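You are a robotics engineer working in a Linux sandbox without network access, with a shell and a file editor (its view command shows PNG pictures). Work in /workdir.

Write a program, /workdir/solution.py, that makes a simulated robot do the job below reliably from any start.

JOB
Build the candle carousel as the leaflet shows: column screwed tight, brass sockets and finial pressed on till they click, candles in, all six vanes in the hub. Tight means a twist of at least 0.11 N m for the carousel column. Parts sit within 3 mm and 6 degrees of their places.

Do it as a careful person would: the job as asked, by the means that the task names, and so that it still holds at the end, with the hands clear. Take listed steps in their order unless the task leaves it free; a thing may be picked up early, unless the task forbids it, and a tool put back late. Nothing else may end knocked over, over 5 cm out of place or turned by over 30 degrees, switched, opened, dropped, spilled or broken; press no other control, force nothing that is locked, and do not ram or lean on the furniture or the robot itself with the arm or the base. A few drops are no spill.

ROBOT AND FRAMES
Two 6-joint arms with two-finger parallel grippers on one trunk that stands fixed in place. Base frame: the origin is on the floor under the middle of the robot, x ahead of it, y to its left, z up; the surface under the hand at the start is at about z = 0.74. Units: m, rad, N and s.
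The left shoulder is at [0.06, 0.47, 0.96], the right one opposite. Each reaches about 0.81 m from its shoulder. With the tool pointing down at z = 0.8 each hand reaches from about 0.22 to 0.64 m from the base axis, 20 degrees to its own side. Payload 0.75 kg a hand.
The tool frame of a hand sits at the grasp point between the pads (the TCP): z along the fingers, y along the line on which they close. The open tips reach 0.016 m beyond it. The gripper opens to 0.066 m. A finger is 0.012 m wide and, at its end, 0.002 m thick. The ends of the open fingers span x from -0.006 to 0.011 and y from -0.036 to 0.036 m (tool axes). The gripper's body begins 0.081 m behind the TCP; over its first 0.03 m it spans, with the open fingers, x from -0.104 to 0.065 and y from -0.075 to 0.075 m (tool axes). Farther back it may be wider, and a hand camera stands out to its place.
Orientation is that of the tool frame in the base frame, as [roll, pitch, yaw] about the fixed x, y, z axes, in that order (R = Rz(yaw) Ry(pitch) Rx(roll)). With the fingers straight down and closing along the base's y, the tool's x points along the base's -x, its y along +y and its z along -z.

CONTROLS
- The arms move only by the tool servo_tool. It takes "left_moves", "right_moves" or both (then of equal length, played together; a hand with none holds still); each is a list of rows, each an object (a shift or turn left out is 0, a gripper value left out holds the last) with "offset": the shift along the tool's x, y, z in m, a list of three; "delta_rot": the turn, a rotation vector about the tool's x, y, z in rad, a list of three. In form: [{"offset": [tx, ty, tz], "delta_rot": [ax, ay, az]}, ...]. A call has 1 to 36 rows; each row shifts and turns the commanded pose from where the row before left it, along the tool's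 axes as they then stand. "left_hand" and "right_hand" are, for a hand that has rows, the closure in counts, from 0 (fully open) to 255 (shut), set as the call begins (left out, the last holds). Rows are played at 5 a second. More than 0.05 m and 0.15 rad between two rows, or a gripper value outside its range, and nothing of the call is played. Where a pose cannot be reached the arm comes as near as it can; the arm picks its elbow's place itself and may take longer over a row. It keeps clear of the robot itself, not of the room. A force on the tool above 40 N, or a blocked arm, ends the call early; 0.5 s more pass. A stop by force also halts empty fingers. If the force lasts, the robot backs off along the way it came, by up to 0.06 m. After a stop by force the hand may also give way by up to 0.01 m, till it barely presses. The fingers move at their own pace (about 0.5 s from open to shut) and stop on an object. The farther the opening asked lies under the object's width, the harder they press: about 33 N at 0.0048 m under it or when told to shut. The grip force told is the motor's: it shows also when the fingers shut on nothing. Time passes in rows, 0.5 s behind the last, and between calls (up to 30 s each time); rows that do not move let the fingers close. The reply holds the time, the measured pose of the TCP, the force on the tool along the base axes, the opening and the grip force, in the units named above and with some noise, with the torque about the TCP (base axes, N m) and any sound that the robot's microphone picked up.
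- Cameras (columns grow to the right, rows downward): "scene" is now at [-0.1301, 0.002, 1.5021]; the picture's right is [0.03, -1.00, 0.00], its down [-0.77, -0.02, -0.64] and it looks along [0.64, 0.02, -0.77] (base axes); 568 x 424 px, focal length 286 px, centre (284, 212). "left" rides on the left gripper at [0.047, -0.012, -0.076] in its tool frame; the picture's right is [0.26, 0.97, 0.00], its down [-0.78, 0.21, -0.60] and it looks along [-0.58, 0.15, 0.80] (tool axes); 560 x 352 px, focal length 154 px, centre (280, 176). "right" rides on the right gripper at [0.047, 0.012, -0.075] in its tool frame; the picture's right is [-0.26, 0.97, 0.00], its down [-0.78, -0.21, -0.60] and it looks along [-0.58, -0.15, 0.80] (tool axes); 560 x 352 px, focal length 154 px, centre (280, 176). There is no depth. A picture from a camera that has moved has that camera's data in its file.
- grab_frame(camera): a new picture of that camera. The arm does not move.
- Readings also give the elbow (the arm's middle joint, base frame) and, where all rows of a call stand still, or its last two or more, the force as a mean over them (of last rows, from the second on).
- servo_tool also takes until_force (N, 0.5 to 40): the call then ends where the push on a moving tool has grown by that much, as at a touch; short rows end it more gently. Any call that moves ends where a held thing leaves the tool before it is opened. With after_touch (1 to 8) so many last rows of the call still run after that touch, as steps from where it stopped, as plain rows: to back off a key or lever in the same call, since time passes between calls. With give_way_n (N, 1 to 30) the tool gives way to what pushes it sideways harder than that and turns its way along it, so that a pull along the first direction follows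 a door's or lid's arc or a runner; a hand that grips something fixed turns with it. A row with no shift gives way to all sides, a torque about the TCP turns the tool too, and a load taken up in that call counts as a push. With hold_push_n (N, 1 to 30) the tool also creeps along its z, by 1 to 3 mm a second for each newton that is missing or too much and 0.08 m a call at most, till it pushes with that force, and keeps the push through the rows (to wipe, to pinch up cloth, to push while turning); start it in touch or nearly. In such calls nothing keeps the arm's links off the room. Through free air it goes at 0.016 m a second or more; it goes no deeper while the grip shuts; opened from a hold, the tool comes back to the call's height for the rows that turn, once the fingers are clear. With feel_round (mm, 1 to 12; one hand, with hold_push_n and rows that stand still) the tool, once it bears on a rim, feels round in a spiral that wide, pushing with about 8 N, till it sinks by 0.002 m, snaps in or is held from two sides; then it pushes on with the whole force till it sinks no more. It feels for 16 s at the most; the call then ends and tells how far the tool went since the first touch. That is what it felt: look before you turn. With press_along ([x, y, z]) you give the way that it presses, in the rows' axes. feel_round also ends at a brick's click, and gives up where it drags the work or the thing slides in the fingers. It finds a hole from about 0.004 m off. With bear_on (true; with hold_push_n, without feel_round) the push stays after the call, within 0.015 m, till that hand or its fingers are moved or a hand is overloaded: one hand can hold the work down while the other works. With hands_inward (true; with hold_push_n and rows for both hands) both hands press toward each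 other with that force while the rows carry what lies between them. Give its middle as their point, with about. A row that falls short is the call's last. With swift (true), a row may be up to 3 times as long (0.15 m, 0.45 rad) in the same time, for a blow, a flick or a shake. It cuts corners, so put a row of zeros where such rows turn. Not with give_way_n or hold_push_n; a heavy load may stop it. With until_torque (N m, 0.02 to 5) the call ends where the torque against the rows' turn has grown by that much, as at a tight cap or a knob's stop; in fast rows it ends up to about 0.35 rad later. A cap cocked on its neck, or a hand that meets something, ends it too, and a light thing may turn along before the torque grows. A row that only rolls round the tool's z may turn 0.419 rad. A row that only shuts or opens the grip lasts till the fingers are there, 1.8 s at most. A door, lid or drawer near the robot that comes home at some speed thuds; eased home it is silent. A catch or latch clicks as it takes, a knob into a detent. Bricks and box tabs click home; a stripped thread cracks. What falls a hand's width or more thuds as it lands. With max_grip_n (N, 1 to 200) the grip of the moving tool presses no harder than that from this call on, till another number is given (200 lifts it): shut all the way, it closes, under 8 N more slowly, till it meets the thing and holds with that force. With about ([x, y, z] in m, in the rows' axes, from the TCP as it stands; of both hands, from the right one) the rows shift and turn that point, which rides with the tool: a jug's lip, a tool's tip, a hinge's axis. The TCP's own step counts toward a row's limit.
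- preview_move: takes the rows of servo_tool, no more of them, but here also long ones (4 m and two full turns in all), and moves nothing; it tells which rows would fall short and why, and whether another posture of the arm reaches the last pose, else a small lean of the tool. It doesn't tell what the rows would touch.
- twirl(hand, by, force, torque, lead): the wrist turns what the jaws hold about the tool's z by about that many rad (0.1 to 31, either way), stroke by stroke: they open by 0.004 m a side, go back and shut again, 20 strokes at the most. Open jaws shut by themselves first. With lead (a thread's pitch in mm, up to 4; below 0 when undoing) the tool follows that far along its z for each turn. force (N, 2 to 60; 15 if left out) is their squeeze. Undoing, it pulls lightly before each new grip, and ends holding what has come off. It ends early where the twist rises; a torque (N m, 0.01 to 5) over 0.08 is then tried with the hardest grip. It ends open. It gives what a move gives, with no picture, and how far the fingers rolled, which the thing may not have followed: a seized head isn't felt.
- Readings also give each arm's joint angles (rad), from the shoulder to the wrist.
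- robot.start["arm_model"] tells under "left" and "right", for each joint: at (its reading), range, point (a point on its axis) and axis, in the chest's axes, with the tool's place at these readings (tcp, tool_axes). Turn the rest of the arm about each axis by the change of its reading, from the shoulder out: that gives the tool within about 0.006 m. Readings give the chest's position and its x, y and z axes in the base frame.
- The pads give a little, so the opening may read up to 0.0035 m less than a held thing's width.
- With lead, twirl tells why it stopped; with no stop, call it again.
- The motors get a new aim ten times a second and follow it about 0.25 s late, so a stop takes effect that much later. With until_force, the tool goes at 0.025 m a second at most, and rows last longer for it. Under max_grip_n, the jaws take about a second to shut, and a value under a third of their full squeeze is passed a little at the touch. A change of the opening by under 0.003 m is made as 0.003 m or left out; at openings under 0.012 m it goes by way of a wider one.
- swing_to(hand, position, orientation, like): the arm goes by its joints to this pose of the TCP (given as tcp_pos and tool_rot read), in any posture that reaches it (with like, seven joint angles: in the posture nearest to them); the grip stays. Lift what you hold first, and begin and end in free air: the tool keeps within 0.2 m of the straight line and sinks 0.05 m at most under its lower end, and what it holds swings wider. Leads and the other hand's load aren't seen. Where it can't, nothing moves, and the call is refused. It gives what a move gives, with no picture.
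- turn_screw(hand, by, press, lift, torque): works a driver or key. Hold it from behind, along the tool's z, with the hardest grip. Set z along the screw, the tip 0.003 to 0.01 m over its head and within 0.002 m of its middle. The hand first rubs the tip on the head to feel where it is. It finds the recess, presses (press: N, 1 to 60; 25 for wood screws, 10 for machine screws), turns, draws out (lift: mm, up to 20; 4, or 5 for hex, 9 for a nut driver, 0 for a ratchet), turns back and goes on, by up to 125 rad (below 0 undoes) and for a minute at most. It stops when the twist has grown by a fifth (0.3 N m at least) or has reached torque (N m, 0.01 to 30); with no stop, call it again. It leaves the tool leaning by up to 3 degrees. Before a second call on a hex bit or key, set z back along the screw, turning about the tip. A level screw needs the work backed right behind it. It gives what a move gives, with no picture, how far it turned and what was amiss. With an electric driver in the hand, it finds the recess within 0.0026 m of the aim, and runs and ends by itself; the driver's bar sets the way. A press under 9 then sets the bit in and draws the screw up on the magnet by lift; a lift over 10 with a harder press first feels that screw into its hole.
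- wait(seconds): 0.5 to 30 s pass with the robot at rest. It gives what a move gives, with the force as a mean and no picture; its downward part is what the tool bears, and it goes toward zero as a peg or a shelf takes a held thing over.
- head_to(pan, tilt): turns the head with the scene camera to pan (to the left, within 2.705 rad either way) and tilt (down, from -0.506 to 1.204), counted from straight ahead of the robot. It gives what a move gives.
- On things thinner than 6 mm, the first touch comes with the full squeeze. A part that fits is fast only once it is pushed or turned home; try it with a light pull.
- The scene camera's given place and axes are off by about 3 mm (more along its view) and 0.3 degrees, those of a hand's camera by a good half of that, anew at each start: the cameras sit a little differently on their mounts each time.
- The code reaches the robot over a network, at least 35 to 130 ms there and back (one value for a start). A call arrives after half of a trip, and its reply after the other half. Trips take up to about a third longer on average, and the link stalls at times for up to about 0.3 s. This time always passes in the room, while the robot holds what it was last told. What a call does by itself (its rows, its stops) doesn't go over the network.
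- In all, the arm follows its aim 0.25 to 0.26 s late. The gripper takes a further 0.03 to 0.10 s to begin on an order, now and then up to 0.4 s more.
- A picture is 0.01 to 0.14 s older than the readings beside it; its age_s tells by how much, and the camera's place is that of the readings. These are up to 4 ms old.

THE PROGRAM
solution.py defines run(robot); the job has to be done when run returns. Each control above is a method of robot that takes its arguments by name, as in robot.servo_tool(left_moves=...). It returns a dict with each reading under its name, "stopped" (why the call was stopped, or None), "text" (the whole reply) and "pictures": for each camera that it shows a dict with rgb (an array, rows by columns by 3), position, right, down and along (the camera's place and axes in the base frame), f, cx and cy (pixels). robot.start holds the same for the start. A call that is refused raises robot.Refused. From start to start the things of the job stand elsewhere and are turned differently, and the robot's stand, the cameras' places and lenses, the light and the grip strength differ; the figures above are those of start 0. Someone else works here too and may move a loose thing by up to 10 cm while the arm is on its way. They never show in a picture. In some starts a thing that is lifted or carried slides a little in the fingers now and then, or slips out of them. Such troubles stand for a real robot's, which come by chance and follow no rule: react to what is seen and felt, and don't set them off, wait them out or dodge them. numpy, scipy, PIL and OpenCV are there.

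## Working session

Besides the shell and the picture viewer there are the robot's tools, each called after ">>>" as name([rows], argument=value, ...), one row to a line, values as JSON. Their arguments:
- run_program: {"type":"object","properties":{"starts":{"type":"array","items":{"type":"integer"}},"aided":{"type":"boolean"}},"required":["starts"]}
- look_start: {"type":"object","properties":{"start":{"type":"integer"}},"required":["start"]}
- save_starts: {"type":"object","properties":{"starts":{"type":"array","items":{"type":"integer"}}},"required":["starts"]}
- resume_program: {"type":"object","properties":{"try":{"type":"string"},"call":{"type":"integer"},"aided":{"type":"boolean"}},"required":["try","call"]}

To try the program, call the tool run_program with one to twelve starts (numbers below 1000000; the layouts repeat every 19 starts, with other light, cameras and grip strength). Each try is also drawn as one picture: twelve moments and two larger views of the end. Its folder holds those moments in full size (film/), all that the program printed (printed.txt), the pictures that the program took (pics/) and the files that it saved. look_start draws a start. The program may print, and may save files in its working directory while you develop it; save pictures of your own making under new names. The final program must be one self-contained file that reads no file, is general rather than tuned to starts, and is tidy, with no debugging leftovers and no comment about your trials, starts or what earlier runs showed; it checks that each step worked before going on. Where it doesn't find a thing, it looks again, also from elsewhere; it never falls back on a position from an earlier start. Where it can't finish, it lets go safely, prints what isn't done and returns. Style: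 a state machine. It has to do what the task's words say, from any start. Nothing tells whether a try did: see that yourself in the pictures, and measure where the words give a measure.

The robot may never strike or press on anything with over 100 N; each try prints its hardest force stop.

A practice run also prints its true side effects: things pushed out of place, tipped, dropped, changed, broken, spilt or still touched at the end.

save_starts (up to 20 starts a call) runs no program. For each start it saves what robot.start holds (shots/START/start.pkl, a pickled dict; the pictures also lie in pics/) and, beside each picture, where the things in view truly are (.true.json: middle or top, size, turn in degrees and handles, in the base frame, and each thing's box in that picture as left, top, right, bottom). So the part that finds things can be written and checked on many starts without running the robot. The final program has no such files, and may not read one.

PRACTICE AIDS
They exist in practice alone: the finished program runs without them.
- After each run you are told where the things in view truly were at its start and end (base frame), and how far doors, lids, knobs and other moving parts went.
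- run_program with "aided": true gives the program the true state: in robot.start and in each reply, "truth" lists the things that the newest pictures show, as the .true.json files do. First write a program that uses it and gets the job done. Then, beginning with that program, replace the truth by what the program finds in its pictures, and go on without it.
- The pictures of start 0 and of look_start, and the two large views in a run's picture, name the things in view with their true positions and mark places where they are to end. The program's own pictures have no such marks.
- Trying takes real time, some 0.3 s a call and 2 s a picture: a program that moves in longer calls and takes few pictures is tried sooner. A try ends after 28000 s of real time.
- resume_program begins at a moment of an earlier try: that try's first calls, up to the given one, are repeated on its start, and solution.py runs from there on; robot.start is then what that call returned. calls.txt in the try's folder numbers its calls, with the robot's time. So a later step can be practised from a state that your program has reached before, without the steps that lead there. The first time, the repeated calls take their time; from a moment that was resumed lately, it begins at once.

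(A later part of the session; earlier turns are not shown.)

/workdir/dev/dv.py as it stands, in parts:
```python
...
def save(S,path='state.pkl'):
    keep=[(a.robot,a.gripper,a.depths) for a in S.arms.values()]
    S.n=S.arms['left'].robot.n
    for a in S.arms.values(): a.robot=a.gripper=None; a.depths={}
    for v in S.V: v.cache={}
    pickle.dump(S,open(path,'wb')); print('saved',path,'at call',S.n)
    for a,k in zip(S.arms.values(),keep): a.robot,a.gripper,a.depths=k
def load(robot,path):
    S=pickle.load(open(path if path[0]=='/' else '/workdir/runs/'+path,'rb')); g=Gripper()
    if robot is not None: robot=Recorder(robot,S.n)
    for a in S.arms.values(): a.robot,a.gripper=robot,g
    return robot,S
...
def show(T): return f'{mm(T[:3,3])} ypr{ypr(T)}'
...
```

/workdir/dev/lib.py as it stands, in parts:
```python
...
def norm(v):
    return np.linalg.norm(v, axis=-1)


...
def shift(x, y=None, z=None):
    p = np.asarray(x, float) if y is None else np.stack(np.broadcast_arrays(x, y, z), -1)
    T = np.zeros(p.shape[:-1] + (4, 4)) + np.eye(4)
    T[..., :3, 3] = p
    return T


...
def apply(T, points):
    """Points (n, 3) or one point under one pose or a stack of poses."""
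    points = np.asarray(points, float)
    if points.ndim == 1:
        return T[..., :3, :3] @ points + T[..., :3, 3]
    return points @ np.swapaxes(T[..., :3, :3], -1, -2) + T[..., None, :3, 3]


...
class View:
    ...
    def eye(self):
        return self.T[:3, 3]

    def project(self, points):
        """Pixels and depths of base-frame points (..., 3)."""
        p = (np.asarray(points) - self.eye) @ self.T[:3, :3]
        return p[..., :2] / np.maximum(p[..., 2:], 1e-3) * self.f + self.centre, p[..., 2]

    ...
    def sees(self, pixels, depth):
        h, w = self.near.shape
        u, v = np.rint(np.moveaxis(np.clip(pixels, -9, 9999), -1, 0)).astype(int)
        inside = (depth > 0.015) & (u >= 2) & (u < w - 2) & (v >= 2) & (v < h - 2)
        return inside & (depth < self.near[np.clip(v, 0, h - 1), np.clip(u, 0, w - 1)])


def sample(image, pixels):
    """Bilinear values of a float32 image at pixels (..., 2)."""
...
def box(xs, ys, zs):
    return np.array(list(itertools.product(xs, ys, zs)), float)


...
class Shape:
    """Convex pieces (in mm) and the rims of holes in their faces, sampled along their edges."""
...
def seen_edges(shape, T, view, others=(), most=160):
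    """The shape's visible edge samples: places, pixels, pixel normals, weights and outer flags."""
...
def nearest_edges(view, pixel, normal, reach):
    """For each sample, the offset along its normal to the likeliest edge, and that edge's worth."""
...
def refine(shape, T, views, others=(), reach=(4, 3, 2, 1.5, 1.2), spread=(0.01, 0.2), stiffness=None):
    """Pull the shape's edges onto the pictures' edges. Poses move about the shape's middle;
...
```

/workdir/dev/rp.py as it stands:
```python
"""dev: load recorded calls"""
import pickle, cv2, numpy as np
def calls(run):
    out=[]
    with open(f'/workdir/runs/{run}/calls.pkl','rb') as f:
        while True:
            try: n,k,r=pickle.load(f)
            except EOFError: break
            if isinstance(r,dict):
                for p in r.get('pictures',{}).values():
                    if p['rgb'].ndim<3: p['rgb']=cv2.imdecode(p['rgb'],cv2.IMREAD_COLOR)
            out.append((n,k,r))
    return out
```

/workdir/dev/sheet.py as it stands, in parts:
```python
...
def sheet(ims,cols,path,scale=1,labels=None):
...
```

```bash
cd /workdir/runs/025_start6; python3 -c "
from PIL import Image
a=Image.open('col.png');b=Image.open('end.png');c=Image.open('pick.png')
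print(a.size,b.size,c.size)
W=1600;im=Image.new('RGB',(W,a.size[1]+b.size[1]));im.paste(a,(0,0));im.paste(b,(0,a.size[1]));im.paste(c.crop((720,0,1440,360)),(760,a.size[1]));im.save('/workdir/v/a.png')"
```

```text
(1600, 400) (720, 360) (1440, 360)
```

View /workdir/v/a.png

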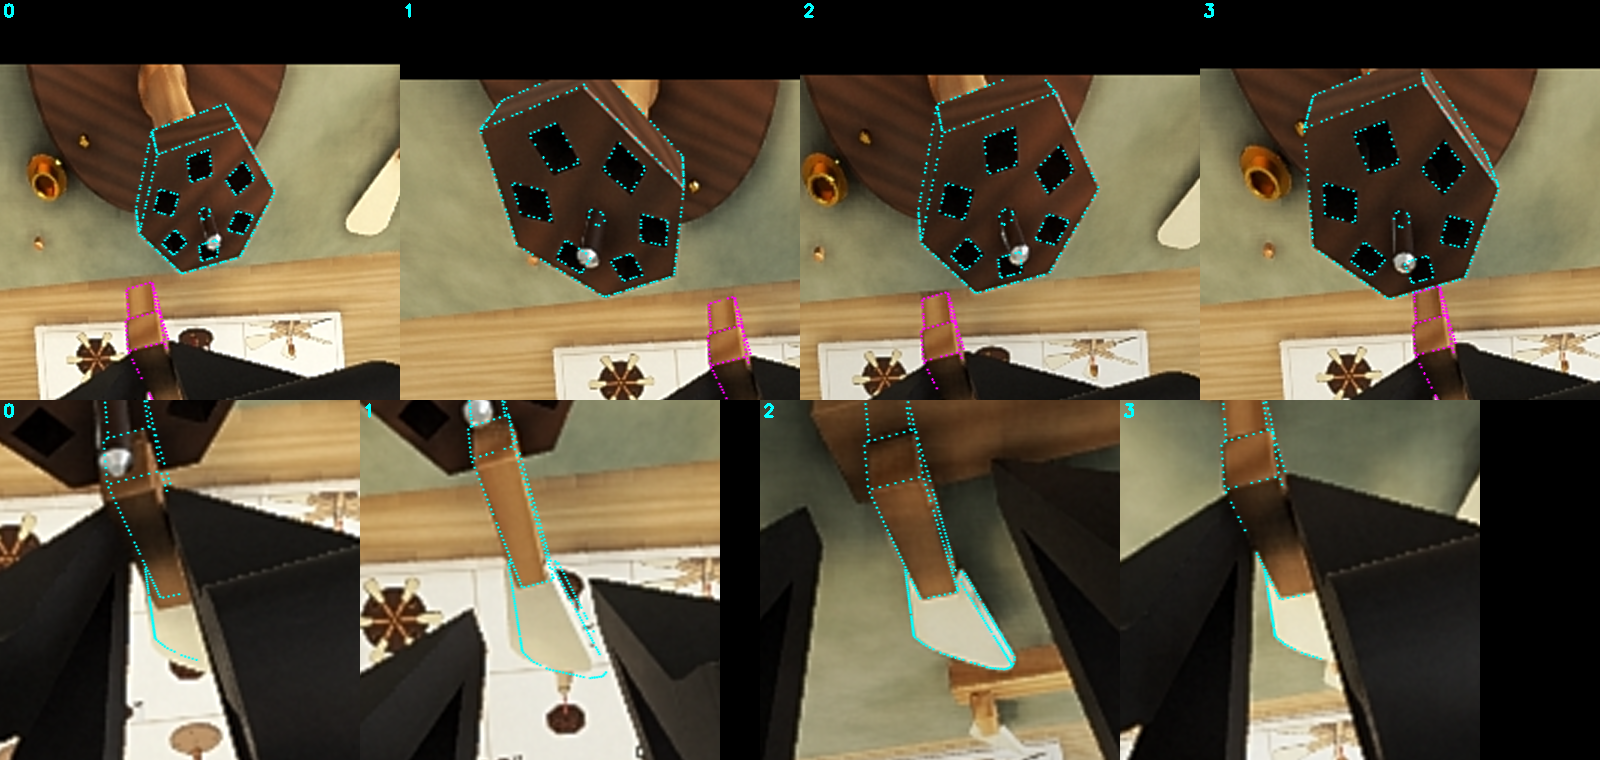

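```bash
cd /workdir
cd dev; cat e7.py; cat mk6.py; cat sheet.py; python3 - <<'EOF'
import json
for s in range(19):
    t=json.load(open(f'/workdir/shots/{s}/pics/000_scene.true.json'))['things']
    f=[x for x in t if 'foot' in x['name']][0]['centre']
    o=f'{s:2d} foot {f[0]:.2f},{f[1]:+.2f}|'
    for x in t:
        c=x['centre']; n=x['name'].split()[-1]
        if n in('foot',): continue
        if n=='candle' and x['tilt']<10: continue
        if n=='vane' and abs(c[2]-.764)<.0015 and x['tilt']<5: continue
        o+=f" {n[:3]} {c[0]:.2f},{c[1]:+.2f},{int(c[2]*1000)-700}/{x['tilt']}"
    print(o)
EOF
```

```text
def survey_poses(arm,rng):
    s=-arm.chain.side; out=[]
    for x,y,z,az,lean,roll in ((0.30,0.42,0.95,0.0,0.05,0),(0.42,0.42,0.93,0.2,0.1,-0.3),(0.50,0.36,0.94,0,0.25,0.1),(0.50,0.25,0.97,-0.9,0.35,-0.5),(0.44,0.14,0.92,-0.3,0.6,0.6),(0.45,0.06,0.99,-0.8,0.3,0.9),(0.40,0.02,0.91,-1.2,0.5,0.2),(0.36,0.1,0.95,-0.7,0.0,0.7),(0.27,0.08,0.94,-0.2,0.1,0.2),(0.33,0.2,0.90,-0.7,0.6,-0.8),(0.42,0.3,0.91,-1.2,0.5,-0.3),(0.36,0.33,1.0,0.1,0.45,-0.9)):
        q=arm.chain.inverse(hand_pose([x,s*y,z],s*az,lean,-s*roll))
        if arm.chain.allowed(q) and q[4]>0.2: out.append(q)
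        else: print('skip',x,y,q)
    return out
def park(arm): arm.follow(arm.sweep(arm.goal,arm.chain.inverse(hand_pose([0.25,-arm.chain.side*0.66,1.05],-arm.chain.side*0.7,0.1))))
def run(robot):
    robot=Recorder(robot); t0=time.time(); rig=Rig(robot.start); g=Gripper(); arms={h:Arm(robot,h,rig,g) for h in HANDS}; print('setup',time.time()-t0)
    for a in arms.values(): a.resync(); park(a)
    V=[View('scene',robot.grab_frame(camera='scene')['pictures']['scene'])]; V[0].near[285:]=0
    for a in arms.values():
        for q in survey_poses(a,None):
            a.follow(a.sweep(a.goal,q),rest=2); V.append(a.look()); print(a.hand,mm(a.T[:3,3]-a.chain.forward(q)[:3,3]),mm(a.play).ravel())
        park(a)
    t0=time.time(); X,n=rig.calibrate(V); print('cal',time.time()-t0,n,rig.residual,rig.errors())
    for a in arms.values(): a.robot=a.gripper=None; a.goal=a.q
    pickle.dump((rig,arms,V,X,robot.n),open('state.pkl','wb')); print('calls',robot.n)
from dv import *
src=open('e7.py').read().split('def run')[0]; exec(src)
for run in sys.argv[1:]:
    robot=Replay(run); S=State(); rig=S.rig=Rig(robot.start); g=Gripper(); arms=S.arms={h:Arm(robot,h,rig,g) for h in HANDS}
    for a in arms.values(): a.resync(); park(a)
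    V=S.V=[View('scene',robot.grab_frame(camera='scene')['pictures']['scene'])]; V[0].near[285:]=0
    for a in arms.values():
        for q in survey_poses(a,None):
            a.follow(a.sweep(a.goal,q),rest=2); V.append(a.look())
        park(a)
    S.X,n=rig.calibrate(V); print(n,rig.residual,rig.errors())
    save(S,f'/workdir/runs/{run}/state.pkl')
import sys,pickle,cv2,numpy as np
def pics(run,tag=None):
    log=pickle.load(open(f'/workdir/runs/{run}/log.pkl','rb'))
    out=[]
    last=None
    for t,r,c in log:
        if 'left_tcp_pos' in r: last=r
        if t.startswith('pic') and (tag is None or t[4:]==tag):
            for k,p in r['pictures'].items():
                p=dict(p); p['r']={k:v for k,v in (last or {}).items() if k!='pictures'}; p['cmd']=c; p['cam']=k; p['tag']=t[4:]; out.append(p)
    return out
def sheet(ims,cols,path,scale=1,labels=None):
    ims=[cv2.resize(np.ascontiguousarray(i),None,fx=scale,fy=scale,interpolation=cv2.INTER_CUBIC) for i in ims]
    H=max(i.shape[0] for i in ims);W=max(i.shape[1] for i in ims)
    rows=(len(ims)+cols-1)//cols; S=np.zeros((rows*H,cols*W,3),np.uint8)
    for k,i in enumerate(ims):
        y,x=k//cols*H,k%cols*W; S[y:y+i.shape[0],x:x+i.shape[1]]=i
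        cv2.putText(S,str(k if labels is None else labels[k]),(x+3,y+16),0,0.55,(0,255,255),2)
    cv2.imwrite(path,S[...,::-1])
 0 foot 0.55,+0.13| hub 0.37,+0.10,61/0 van 0.36,+0.19,53/17 col 0.43,-0.08,65/91 soc 0.36,-0.10,63/0 soc 0.31,-0.26,53/0 soc 0.56,-0.07,63/0
 1 foot 0.50,-0.02| hub 0.30,-0.01,61/0 van 0.41,+0.44,46/34 van 0.30,+0.10,53/17 col 0.64,-0.17,54/91 soc 0.62,-0.34,55/63 soc 0.47,-0.40,63/0 soc 0.51,-0.16,63/0
 2 foot 0.50,+0.04| hub 0.33,-0.06,61/0 van 0.44,+0.50,46/34 van 0.30,+0.14,53/17 van 0.34,+0.42,53/17 col 0.59,-0.08,64/91 soc 0.66,-0.23,53/0 soc 0.29,-0.13,63/0 soc 0.33,-0.18,63/0
 3 foot 0.55,+0.02| hub 0.41,-0.37,61/0 van 0.34,+0.43,48/13 van 0.55,+0.38,53/17 col 0.59,-0.18,64/91 soc 0.39,-0.19,63/0 soc 0.32,-0.21,55/68 soc 0.54,-0.35,63/0
 4 foot 0.60,+0.18| hub 0.49,-0.21,61/0 van 0.44,+0.57,51/29 van 0.37,+0.38,49/8 van 0.65,+0.53,53/17 col 0.38,+0.08,61/94 soc 0.41,+0.26,63/0 soc 0.52,+0.05,63/0 soc 0.66,-0.19,63/0
 5 foot 0.55,+0.03| hub 0.52,-0.22,61/0 van 0.36,+0.18,56/6 van 0.56,+0.43,50/7 van 0.41,+0.46,46/34 col 0.34,-0.17,62/93 soc 0.31,+0.06,53/109 soc 0.66,-0.38,53/0 soc 0.56,-0.13,63/0
 6 foot 0.50,-0.09| hub 0.59,-0.24,61/0 van 0.42,+0.39,46/31 col 0.35,-0.04,64/88 soc 0.34,-0.24,63/0 soc 0.44,-0.33,63/0 soc 0.50,-0.21,63/0
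 7 foot 0.55,+0.03| hub 0.33,-0.37,57/16 van 0.34,+0.39,51/33 van 0.48,+0.48,46/31 van 0.36,+0.13,53/17 van 0.73,+0.29,46/31 col 0.39,+0.02,64/91 soc 0.67,-0.21,54/9 soc 0.45,-0.12,63/0 soc 0.42,-0.40,53/0
 8 foot 0.56,+0.14| hub 0.40,-0.00,61/0 van 0.35,+0.49,51/31 van 0.31,+0.25,46/31 col 0.55,-0.35,54/91 soc 0.51,-0.02,63/0 soc 0.60,-0.15,63/0 soc 0.40,-0.30,53/0
 9 foot 0.50,-0.07| hub 0.28,-0.34,59/21 van 0.40,+0.38,46/31 col 0.64,-0.41,54/91 soc 0.28,-0.24,54/61 soc 0.32,-0.18,63/0 soc 0.48,-0.49,53/0
10 foot 0.49,+0.08| hub 0.34,+0.14,61/0 van 0.58,+0.39,51/30 col 0.40,-0.33,55/98 soc 0.32,-0.29,63/0 soc 0.56,-0.34,53/109 soc 0.33,+0.04,63/0
11 foot 0.50,-0.01| hub 0.34,-0.09,61/0 van 0.34,+0.39,51/30 van 0.27,+0.04,50/6 col 0.36,+0.08,64/91 soc 0.36,-0.18,63/0 soc 0.30,-0.31,63/0 soc 0.63,-0.40,53/0
12 foot 0.55,+0.03| hub 0.48,-0.39,50/0 van 0.32,+0.34,47/37 van 0.34,+0.06,53/17 van 0.32,+0.19,51/85 col 0.65,-0.10,64/91 soc 0.31,-0.18,53/109 soc 0.46,-0.15,63/0 soc 0.37,-0.12,63/0
13 foot 0.56,+0.14| hub 0.38,-0.28,55/14 van 0.37,+0.56,51/85 van 0.62,+0.51,53/17 col 0.36,+0.05,64/91 soc 0.38,+0.20,63/0 soc 0.53,-0.29,53/0 soc 0.65,-0.24,63/0
14 foot 0.50,+0.08| hub 0.65,-0.25,50/0 van 0.40,+0.45,53/17 van 0.31,+0.20,53/17 col 0.48,-0.14,64/91 soc 0.28,-0.05,55/63 soc 0.35,-0.29,63/0 soc 0.57,-0.35,53/0
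15 foot 0.50,+0.18| hub 0.30,-0.17,61/0 van 0.39,+0.64,46/31 van 0.31,+0.27,53/17 col 0.38,-0.23,53/91 soc 0.60,+0.02,63/0 soc 0.51,+0.03,63/0 soc 0.45,-0.01,63/0
16 foot 0.50,+0.04| hub 0.59,-0.34,61/0 van 0.33,+0.43,51/29 van 0.53,+0.40,53/17 col 0.58,-0.22,64/91 soc 0.36,-0.14,63/0 soc 0.60,-0.26,63/0 soc 0.35,+0.01,63/0
17 foot 0.50,-0.02| hub 0.31,-0.16,61/0 van 0.35,+0.36,57/71 van 0.27,+0.17,49/12 col 0.38,+0.08,64/91 soc 0.28,-0.39,54/60 soc 0.27,+0.04,53/0 soc 0.64,-0.33,53/110
18 foot 0.50,+0.08| hub 0.53,-0.14,61/0 van 0.38,+0.48,51/85 van 0.29,+0.23,51/29 van 0.62,+0.23,51/85 col 0.52,+0.22,67/89 soc 0.52,-0.30,63/0 soc 0.59,-0.28,63/0 soc 0.62,-0.18,54/9
```

```bash
cd /workdir; python3 - <<'EOF'
from PIL import Image
import numpy as np
W=Image.new('RGB',(4*480,5*215))
for s in range(19):
    im=Image.open(f'shots/{s}/pics/000_scene.png').convert('RGB').crop((44,45,524,260))
    W.paste(im,((s%4)*480,(s//4)*215))
W.save('v/a.png')
EOF
```

```text
(no output)
```

View /workdir/v/a.png

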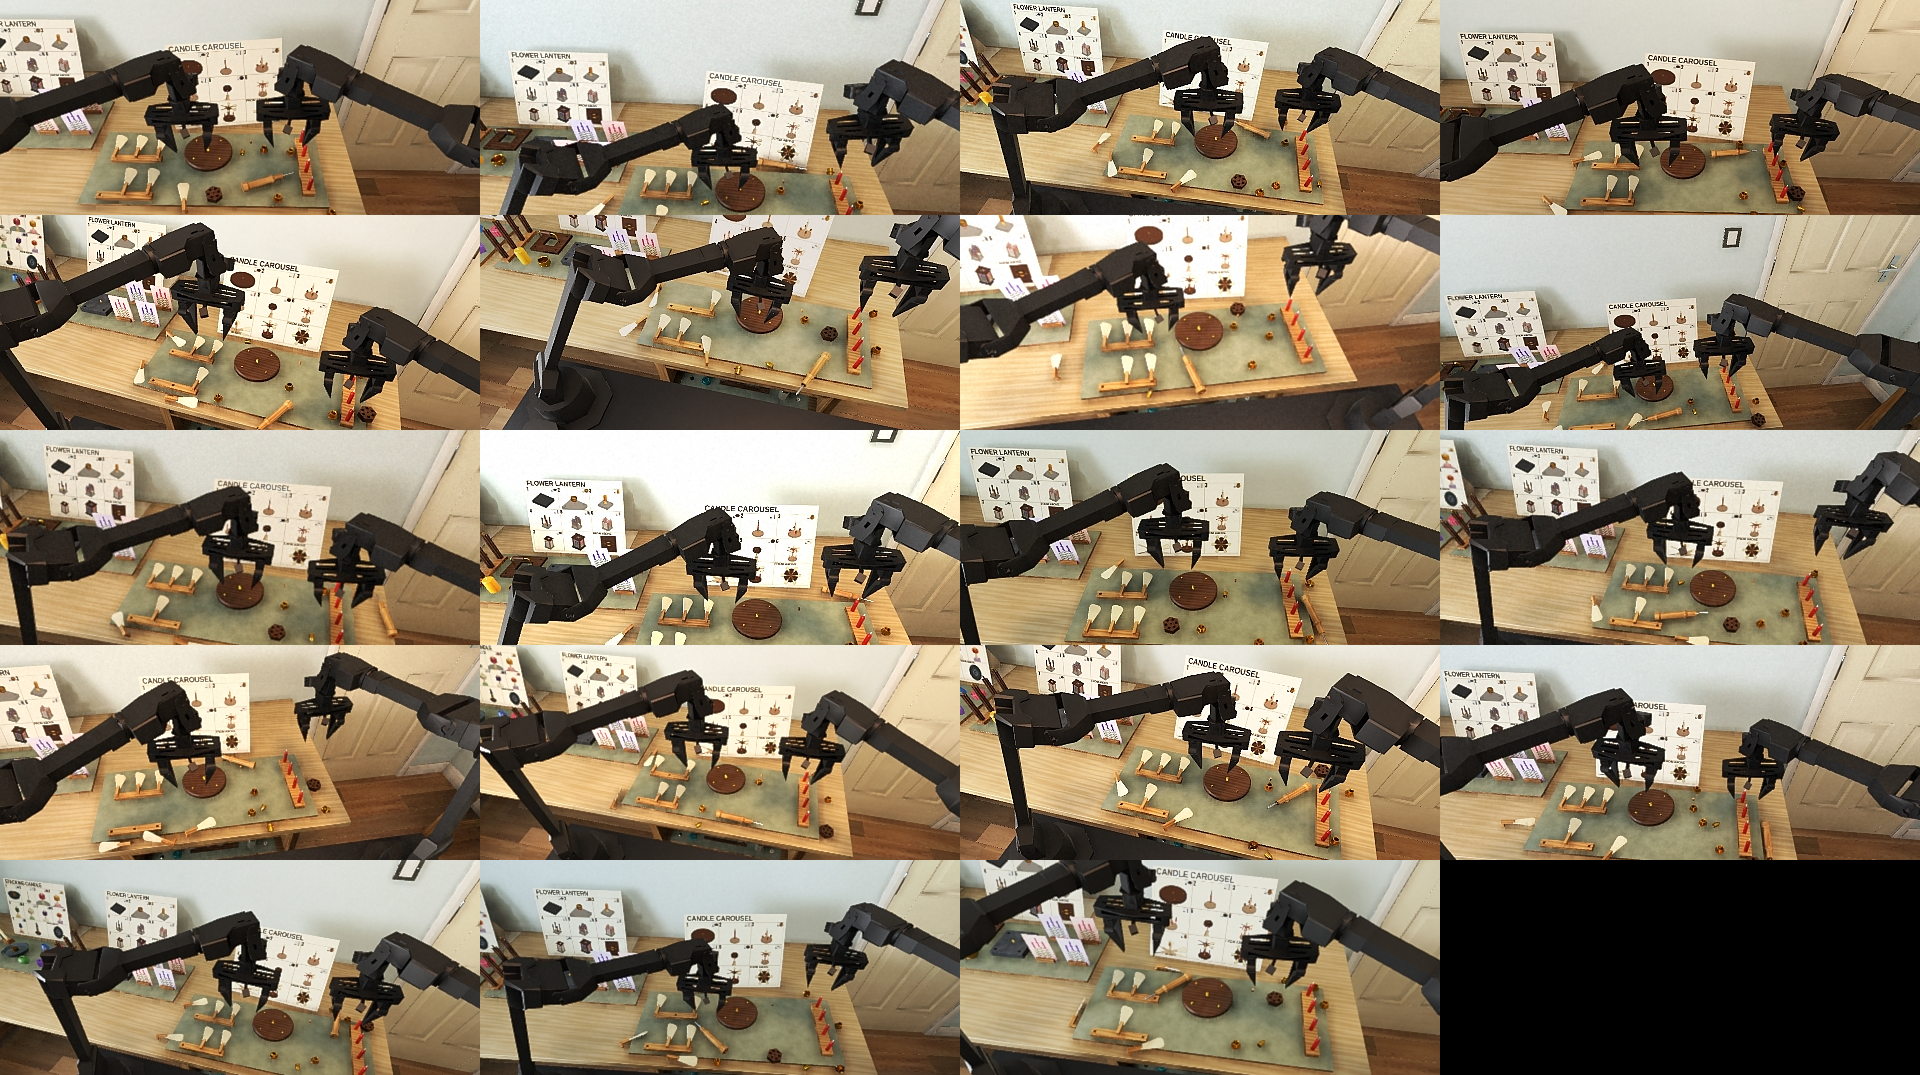

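```bash
cd /workdir/dev; cat > t_ortho.py <<'EOF'
from dv import *
ims=[]
for run in sys.argv[1:]:
    _,S=load(None,run+'/state.pkl')
    xs=np.arange(.80,.2,-.0015); ys=np.arange(.72,-.6,-.0015)
    P=np.stack(np.broadcast_arrays(xs[:,None],ys[None],.748),-1)
    cols=[];W=[]
    for v in S.V[1:]:
        px,d=v.project(P); ok=v.sees(px,d); c=sample(v.rgb.astype(np.float32),px)
        r=P-v.eye; res=(abs(r[...,2])/norm(r))*(norm(r)/d**3)*v.f**2*1e-6
        c[~ok|(res<.08)|(abs(r[...,2])/norm(r)<.45)]=np.nan; cols.append(c)
    cols=np.array(cols); med=np.nan_to_num(np.nanmedian(cols,0)); n=np.isfinite(cols[...,0]).sum(0)
    ims+=[med.astype(np.uint8),cv2.applyColorMap((n*20).clip(0,255).astype(np.uint8),cv2.COLORMAP_JET)[...,::-1]]
sheet(ims,2,'/workdir/v/a.png')
EOF
python3 t_ortho.py 010_start1 010_start4 2>&1 | grep -v -i warn
```

```text
  cols=np.array(cols); med=np.nan_to_num(np.nanmedian(cols,0)); n=np.isfinite(cols[...,0]).sum(0)
```

View /workdir/v/a.png

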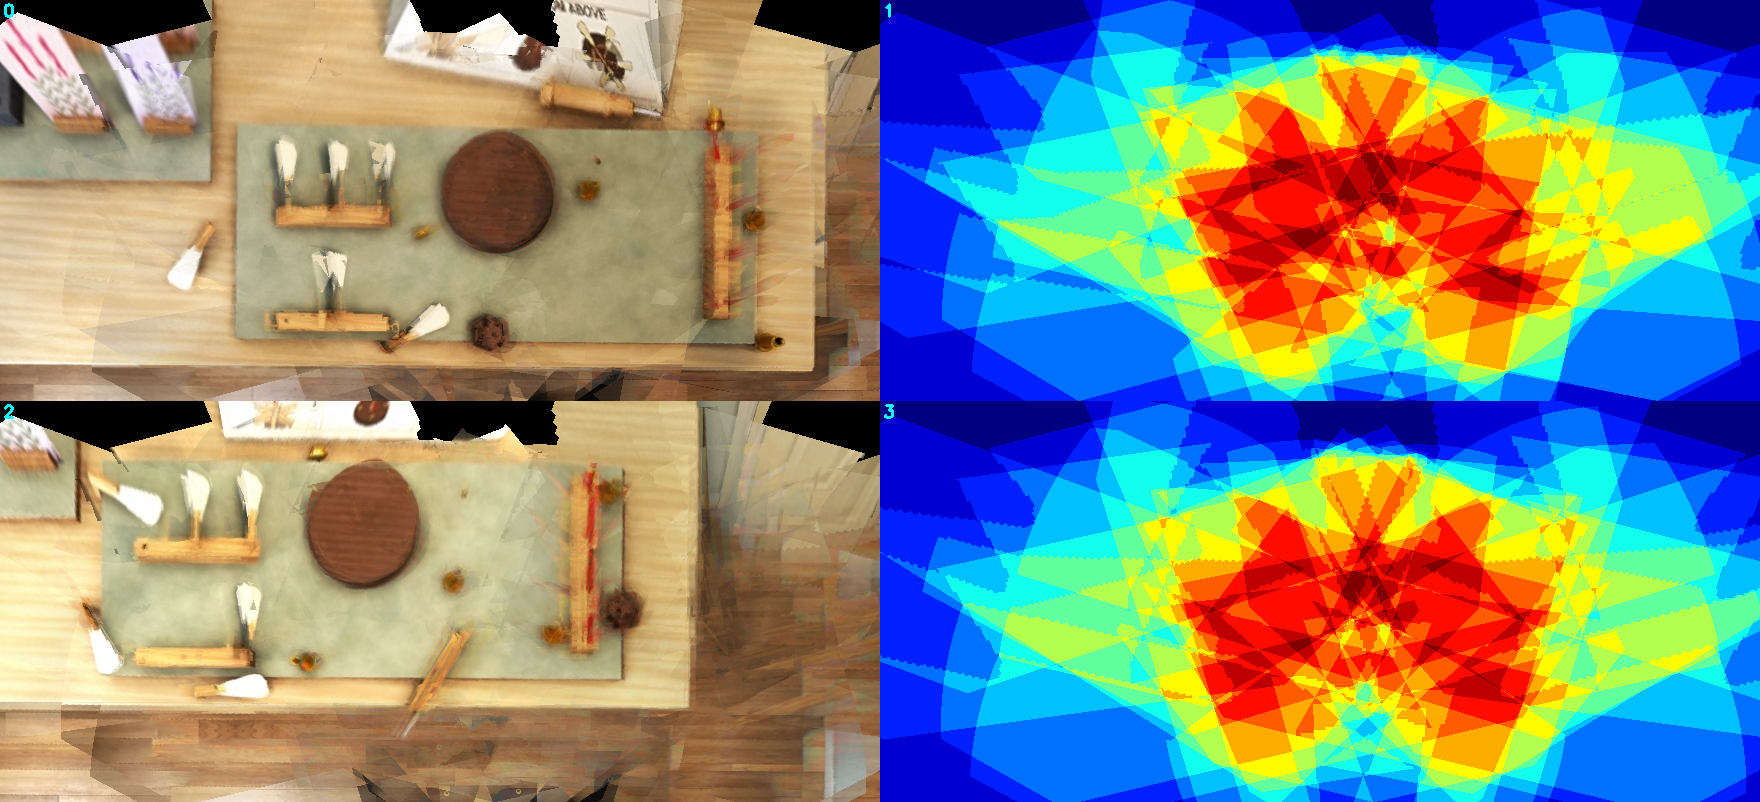

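```bash
cd /workdir/dev; cat > t_col.py <<'EOF'
from dv import *
import warnings; warnings.simplefilter('ignore')
for run,foot in (('010_start0',(.55,.13)),('010_start1',(.5,-.02)),('010_start4',(.6,.18)),('010_start6',(.503,-.09))):
    _,S=load(None,run+'/state.pkl')
    g=np.stack(np.meshgrid(np.arange(-.2,.09,.005),np.arange(-.3,.35,.005)),-1).reshape(-1,2)+foot
    P=np.c_[g,np.full(len(g),.751)]
    o=[]
    for v in S.V:
        px,d=v.project(P); ok=v.sees(px,d); c=sample(v.rgb.astype(np.float32),px[ok]); o.append(np.median(c,0))
    o=np.array(o); print(run,'scene',o[0],'\n L',o[1:13,1].round(),(o[1:13,0]/o[1:13,1]).mean().round(2),(o[1:13,2]/o[1:13,1]).mean().round(2),'\n R',o[13:,1].round(),(o[13:,0]/o[13:,1]).mean().round(2),(o[13:,2]/o[13:,1]).mean().round(2))
    X=S.X; X=X[(X[:,2]>.78)&(X[:,0]>foot[0]+.1)&(abs(X[:,1]-foot[1])<.35)&(X[:,0]<foot[0]+.4)]
    print(len(X),X.min(0)-[*foot,0],X.max(0)-[*foot,0])
    w=np.ones(len(X))
    for k in range(10):
        A=np.c_[np.ones(len(X)),X[:,1]-foot[1],X[:,2]-.74]; s=np.linalg.lstsq(A*w[:,None],X[:,0]*w,rcond=None)[0]; r=A@s-X[:,0]; w=1/np.sqrt(1+(r/.003)**2)
    print(s-[foot[0],0,0],np.median(abs(r)))
EOF
python3 t_col.py; python3 - <<'EOF'
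import sys; sys.path.insert(0,'/workdir/dev')
from dv import *
_,S=load(None,'010_start1/state.pkl')
sheet([S.V[k].rgb for k in (2,3,5,6,14,15,17,18,24)],3,'/workdir/v/a.png')
EOF
```

```text
010_start0 scene [148.8037 133.0713  91.0923] 
 L [162. 164. 158. 166. 155. 166. 161. 139. 137. 167. 164. 153.] 1.11 0.7 
 R [150. 156. 213. 156. 129. 156. 118. 169. 169. 134. 173. 153.] 1.08 0.74
166 [ 0.1677 -0.2592  0.7802] [0.3204 0.1384 0.9992]
[ 0.1524 -0.1238  0.5795] 0.0005308070892676708
010_start1 scene [155.3906 145.4844 103.4316] 
 L [188. 174. 162. 179. 145. 164. 172. 166. 154. 176. 170. 169.] 1.07 0.73 
 R [179. 188. 177. 138. 114. 118. 108. 147. 132. 125. 139. 133.] 1.07 0.73
190 [ 0.181  -0.2669  0.7801] [0.3518 0.1496 0.9943]
[0.1905 0.1813 0.592 ] 0.0007426597246857902
010_start4 scene [177.5312 161.4609 111.1357] 
 L [203. 194. 195. 199. 204. 198. 193. 174. 184. 194. 206. 185.] 1.04 0.74 
 R [204. 177. 201. 172. 163. 170. 151. 204. 206. 165. 165. 160.] 1.03 0.75
144 [ 0.1614 -0.1967  0.7804] [0.2944 0.2004 0.9966]
[0.1447 0.008  0.5764] 0.0007795494433370798
010_start6 scene [189.8584 172.9424 121.5337] 
 L [150. 159. 160. 142. 166. 159. 158. 167. 166. 163. 155. 168.] 1.08 0.68 
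 R [168. 180. 148. 124. 117. 119. 102. 122. 125. 112. 122. 129.] 1.06 0.72
170 [ 0.175  -0.1995  0.7812] [0.3396 0.2148 0.9975]
[0.1808 0.0737 0.5771] 0.0005999468390358587
```

View /workdir/v/a.png

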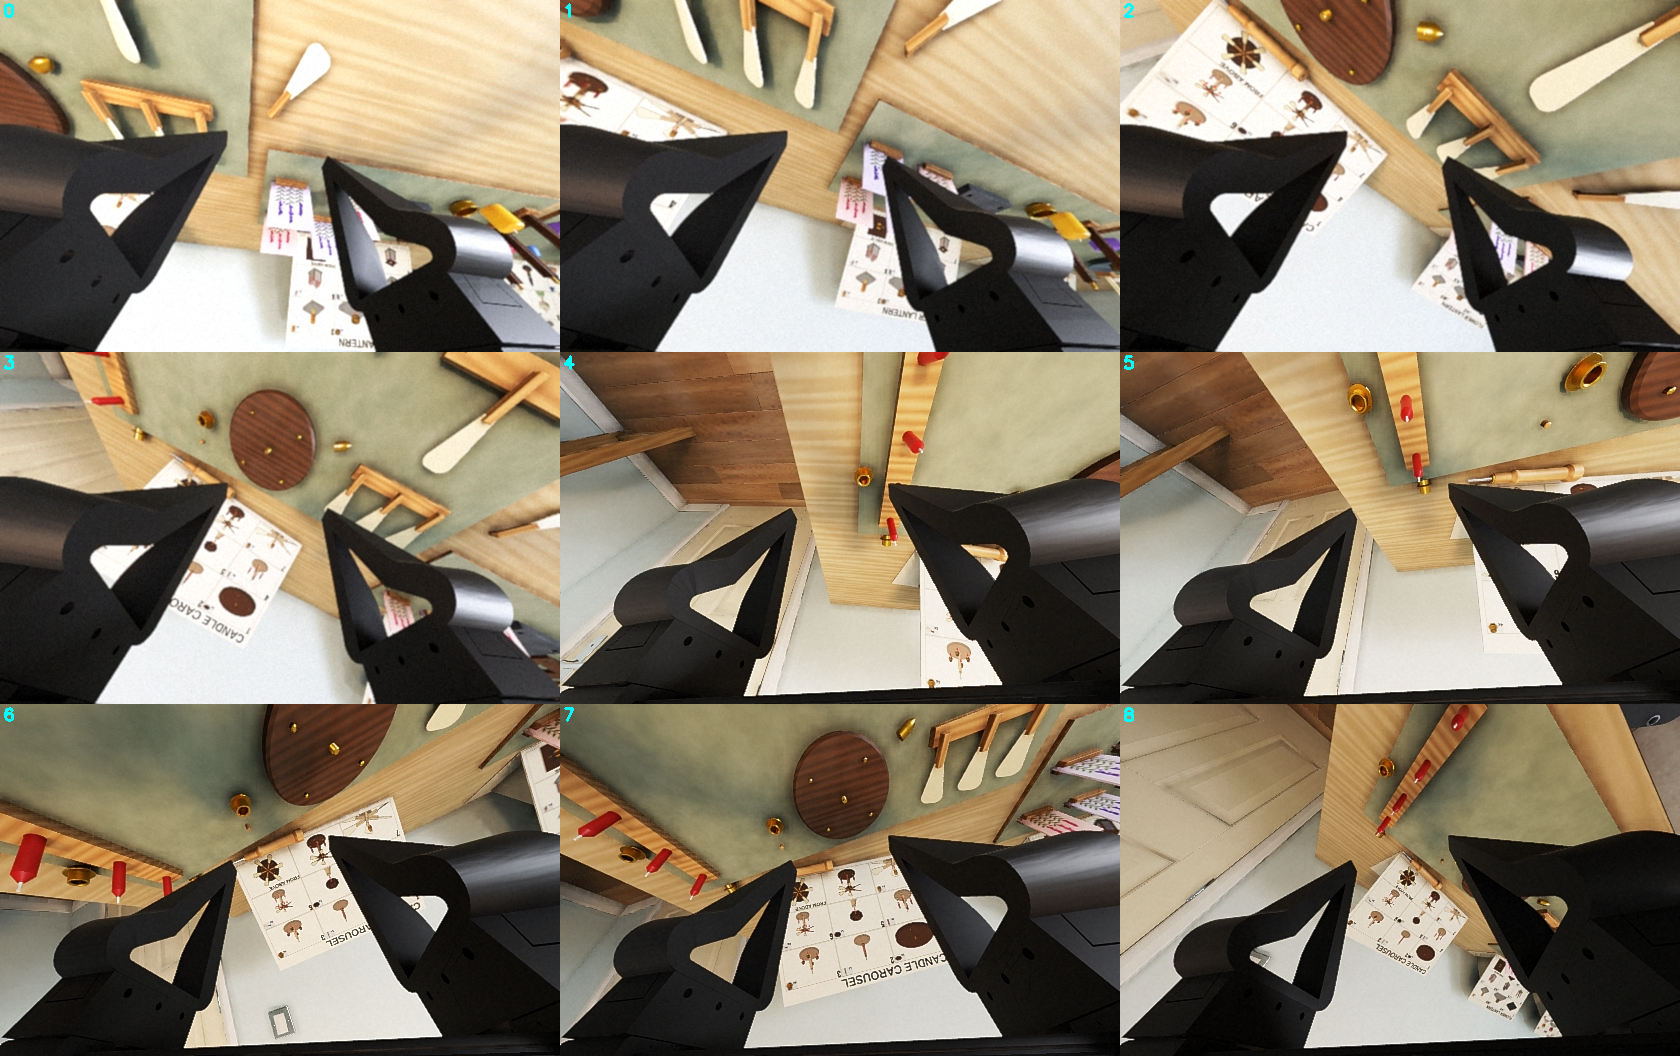

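```bash
cd /workdir/dev; cat > t_stat.py <<'EOF'
from dv import *
from scipy.optimize import minimize
def score(b,V,T=np.eye(4),w=1.0):
    sh=Shape([box(*b.reshape(3,2))],spacing=4); s=0
    for v in V:
        X,px,n,wt,_=seen_edges(sh,T,v,most=999)
        if len(X)<4: continue
        off,worth=nearest_edges(v,px,n,2.5*w); s+=np.sum(wt*worth*np.exp(-(off/w)**2)/ (0.05+norm(X-v.eye)))
    return s
def fit(b,V,T,free):
    b=np.array(b,float)
    for w,st in ((2,2.),(1.2,1.),(.8,.4)):
        for i in free:
            c=[score(b+np.eye(6)[i]*st*k,V,T,w) for k in range(-3,4)]; b[i]+=st*(np.argmax(c)-3)
    return b
for run,foot in (('010_start1',(.5,-.02)),('010_start6',(.503,-.09)),('010_start4',(.6,.18))):
    _,S=load(None,run+'/state.pkl'); V=S.V[1:]
    mat=Shape([box((-160,160),(-390,390),(-10,0))],spacing=6)
    f=refine(mat,shift(foot[0]-.052,foot[1]-.01,.751),V,reach=(12,9,7,5,4,3,2,1.5,1.2),spread=(.02,.05)); print(show(f.T),f.score); T=f.T
    print('mat',fit([-160,160,-390,390,-10,0],V,T,[0,1,2,3,5]))
    print('vr1',fit([-146,-120,152,322,0,14],V,T,[0,1,2,3,5]))
    print('vr2',fit([10,36,152,322,0,14],V,T,[0,1,2,3,5]))
    print('cr',fit([-128,128,-338,-305,0,14],V,T,[0,1,2,3,5]))
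    xs=np.arange(.3,-.25,-.001); ys=np.arange(.56,-.5,-.001)
    P=apply(T,np.stack(np.broadcast_arrays(xs[:,None],ys[None],.012),-1).reshape(-1,3)).reshape(len(xs),len(ys),3); cols=[]
    for v in V:
        px,d=v.project(P); ok=v.sees(px,d); c=sample(v.rgb.astype(np.float32),px); r=P-v.eye
        c[~ok|(abs(r[...,2])/norm(r)<.5)]=np.nan; cols.append(c)
    if run=='010_start1': cv2.imwrite('/workdir/v/a.png',np.nan_to_num(np.nanmedian(cols,0)).astype(np.uint8)[...,::-1])
EOF
python3 -W ignore t_stat.py
```

```text
[448.9 -25.1 748.2] ypr[-0.5  0.1  0.4] 0.5320480463224418
mat [-160.   160.  -390.6  390.4  -10.     0. ]
vr1 [-147.4 -122.4  157.2  332.2    0.    13.2]
vr2 [  8.   33.  158.4 332.2   0.   13. ]
cr [-123.6  125.4 -331.6 -311.4    0.    14.8]
[449.9 -88.9 750.9] ypr[ 0.1  0.1 -0.1] 0.49709065444404527
mat [-160.  160. -390.  390.  -10.    0.]
vr1 [-147.6 -123.   158.   332.2    0.    14. ]
vr2 [  8.   32.4 157.8 332.2   0.   14. ]
cr [-123.8  124.8 -337.  -311.4    0.    15.8]
[546.2 177.1 750.8] ypr[-0.5  0.2  0.1] 0.4474328216522844
mat [-160.6  160.  -390.   388.4  -10.     0. ]
vr1 [-148.4 -123.6  156.   331.     0.    13. ]
vr2 [  7.   32.4 156.6 331.8   0.   12.6]
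cr [-124.2  125.  -339.6 -311.     0.    16. ]
```

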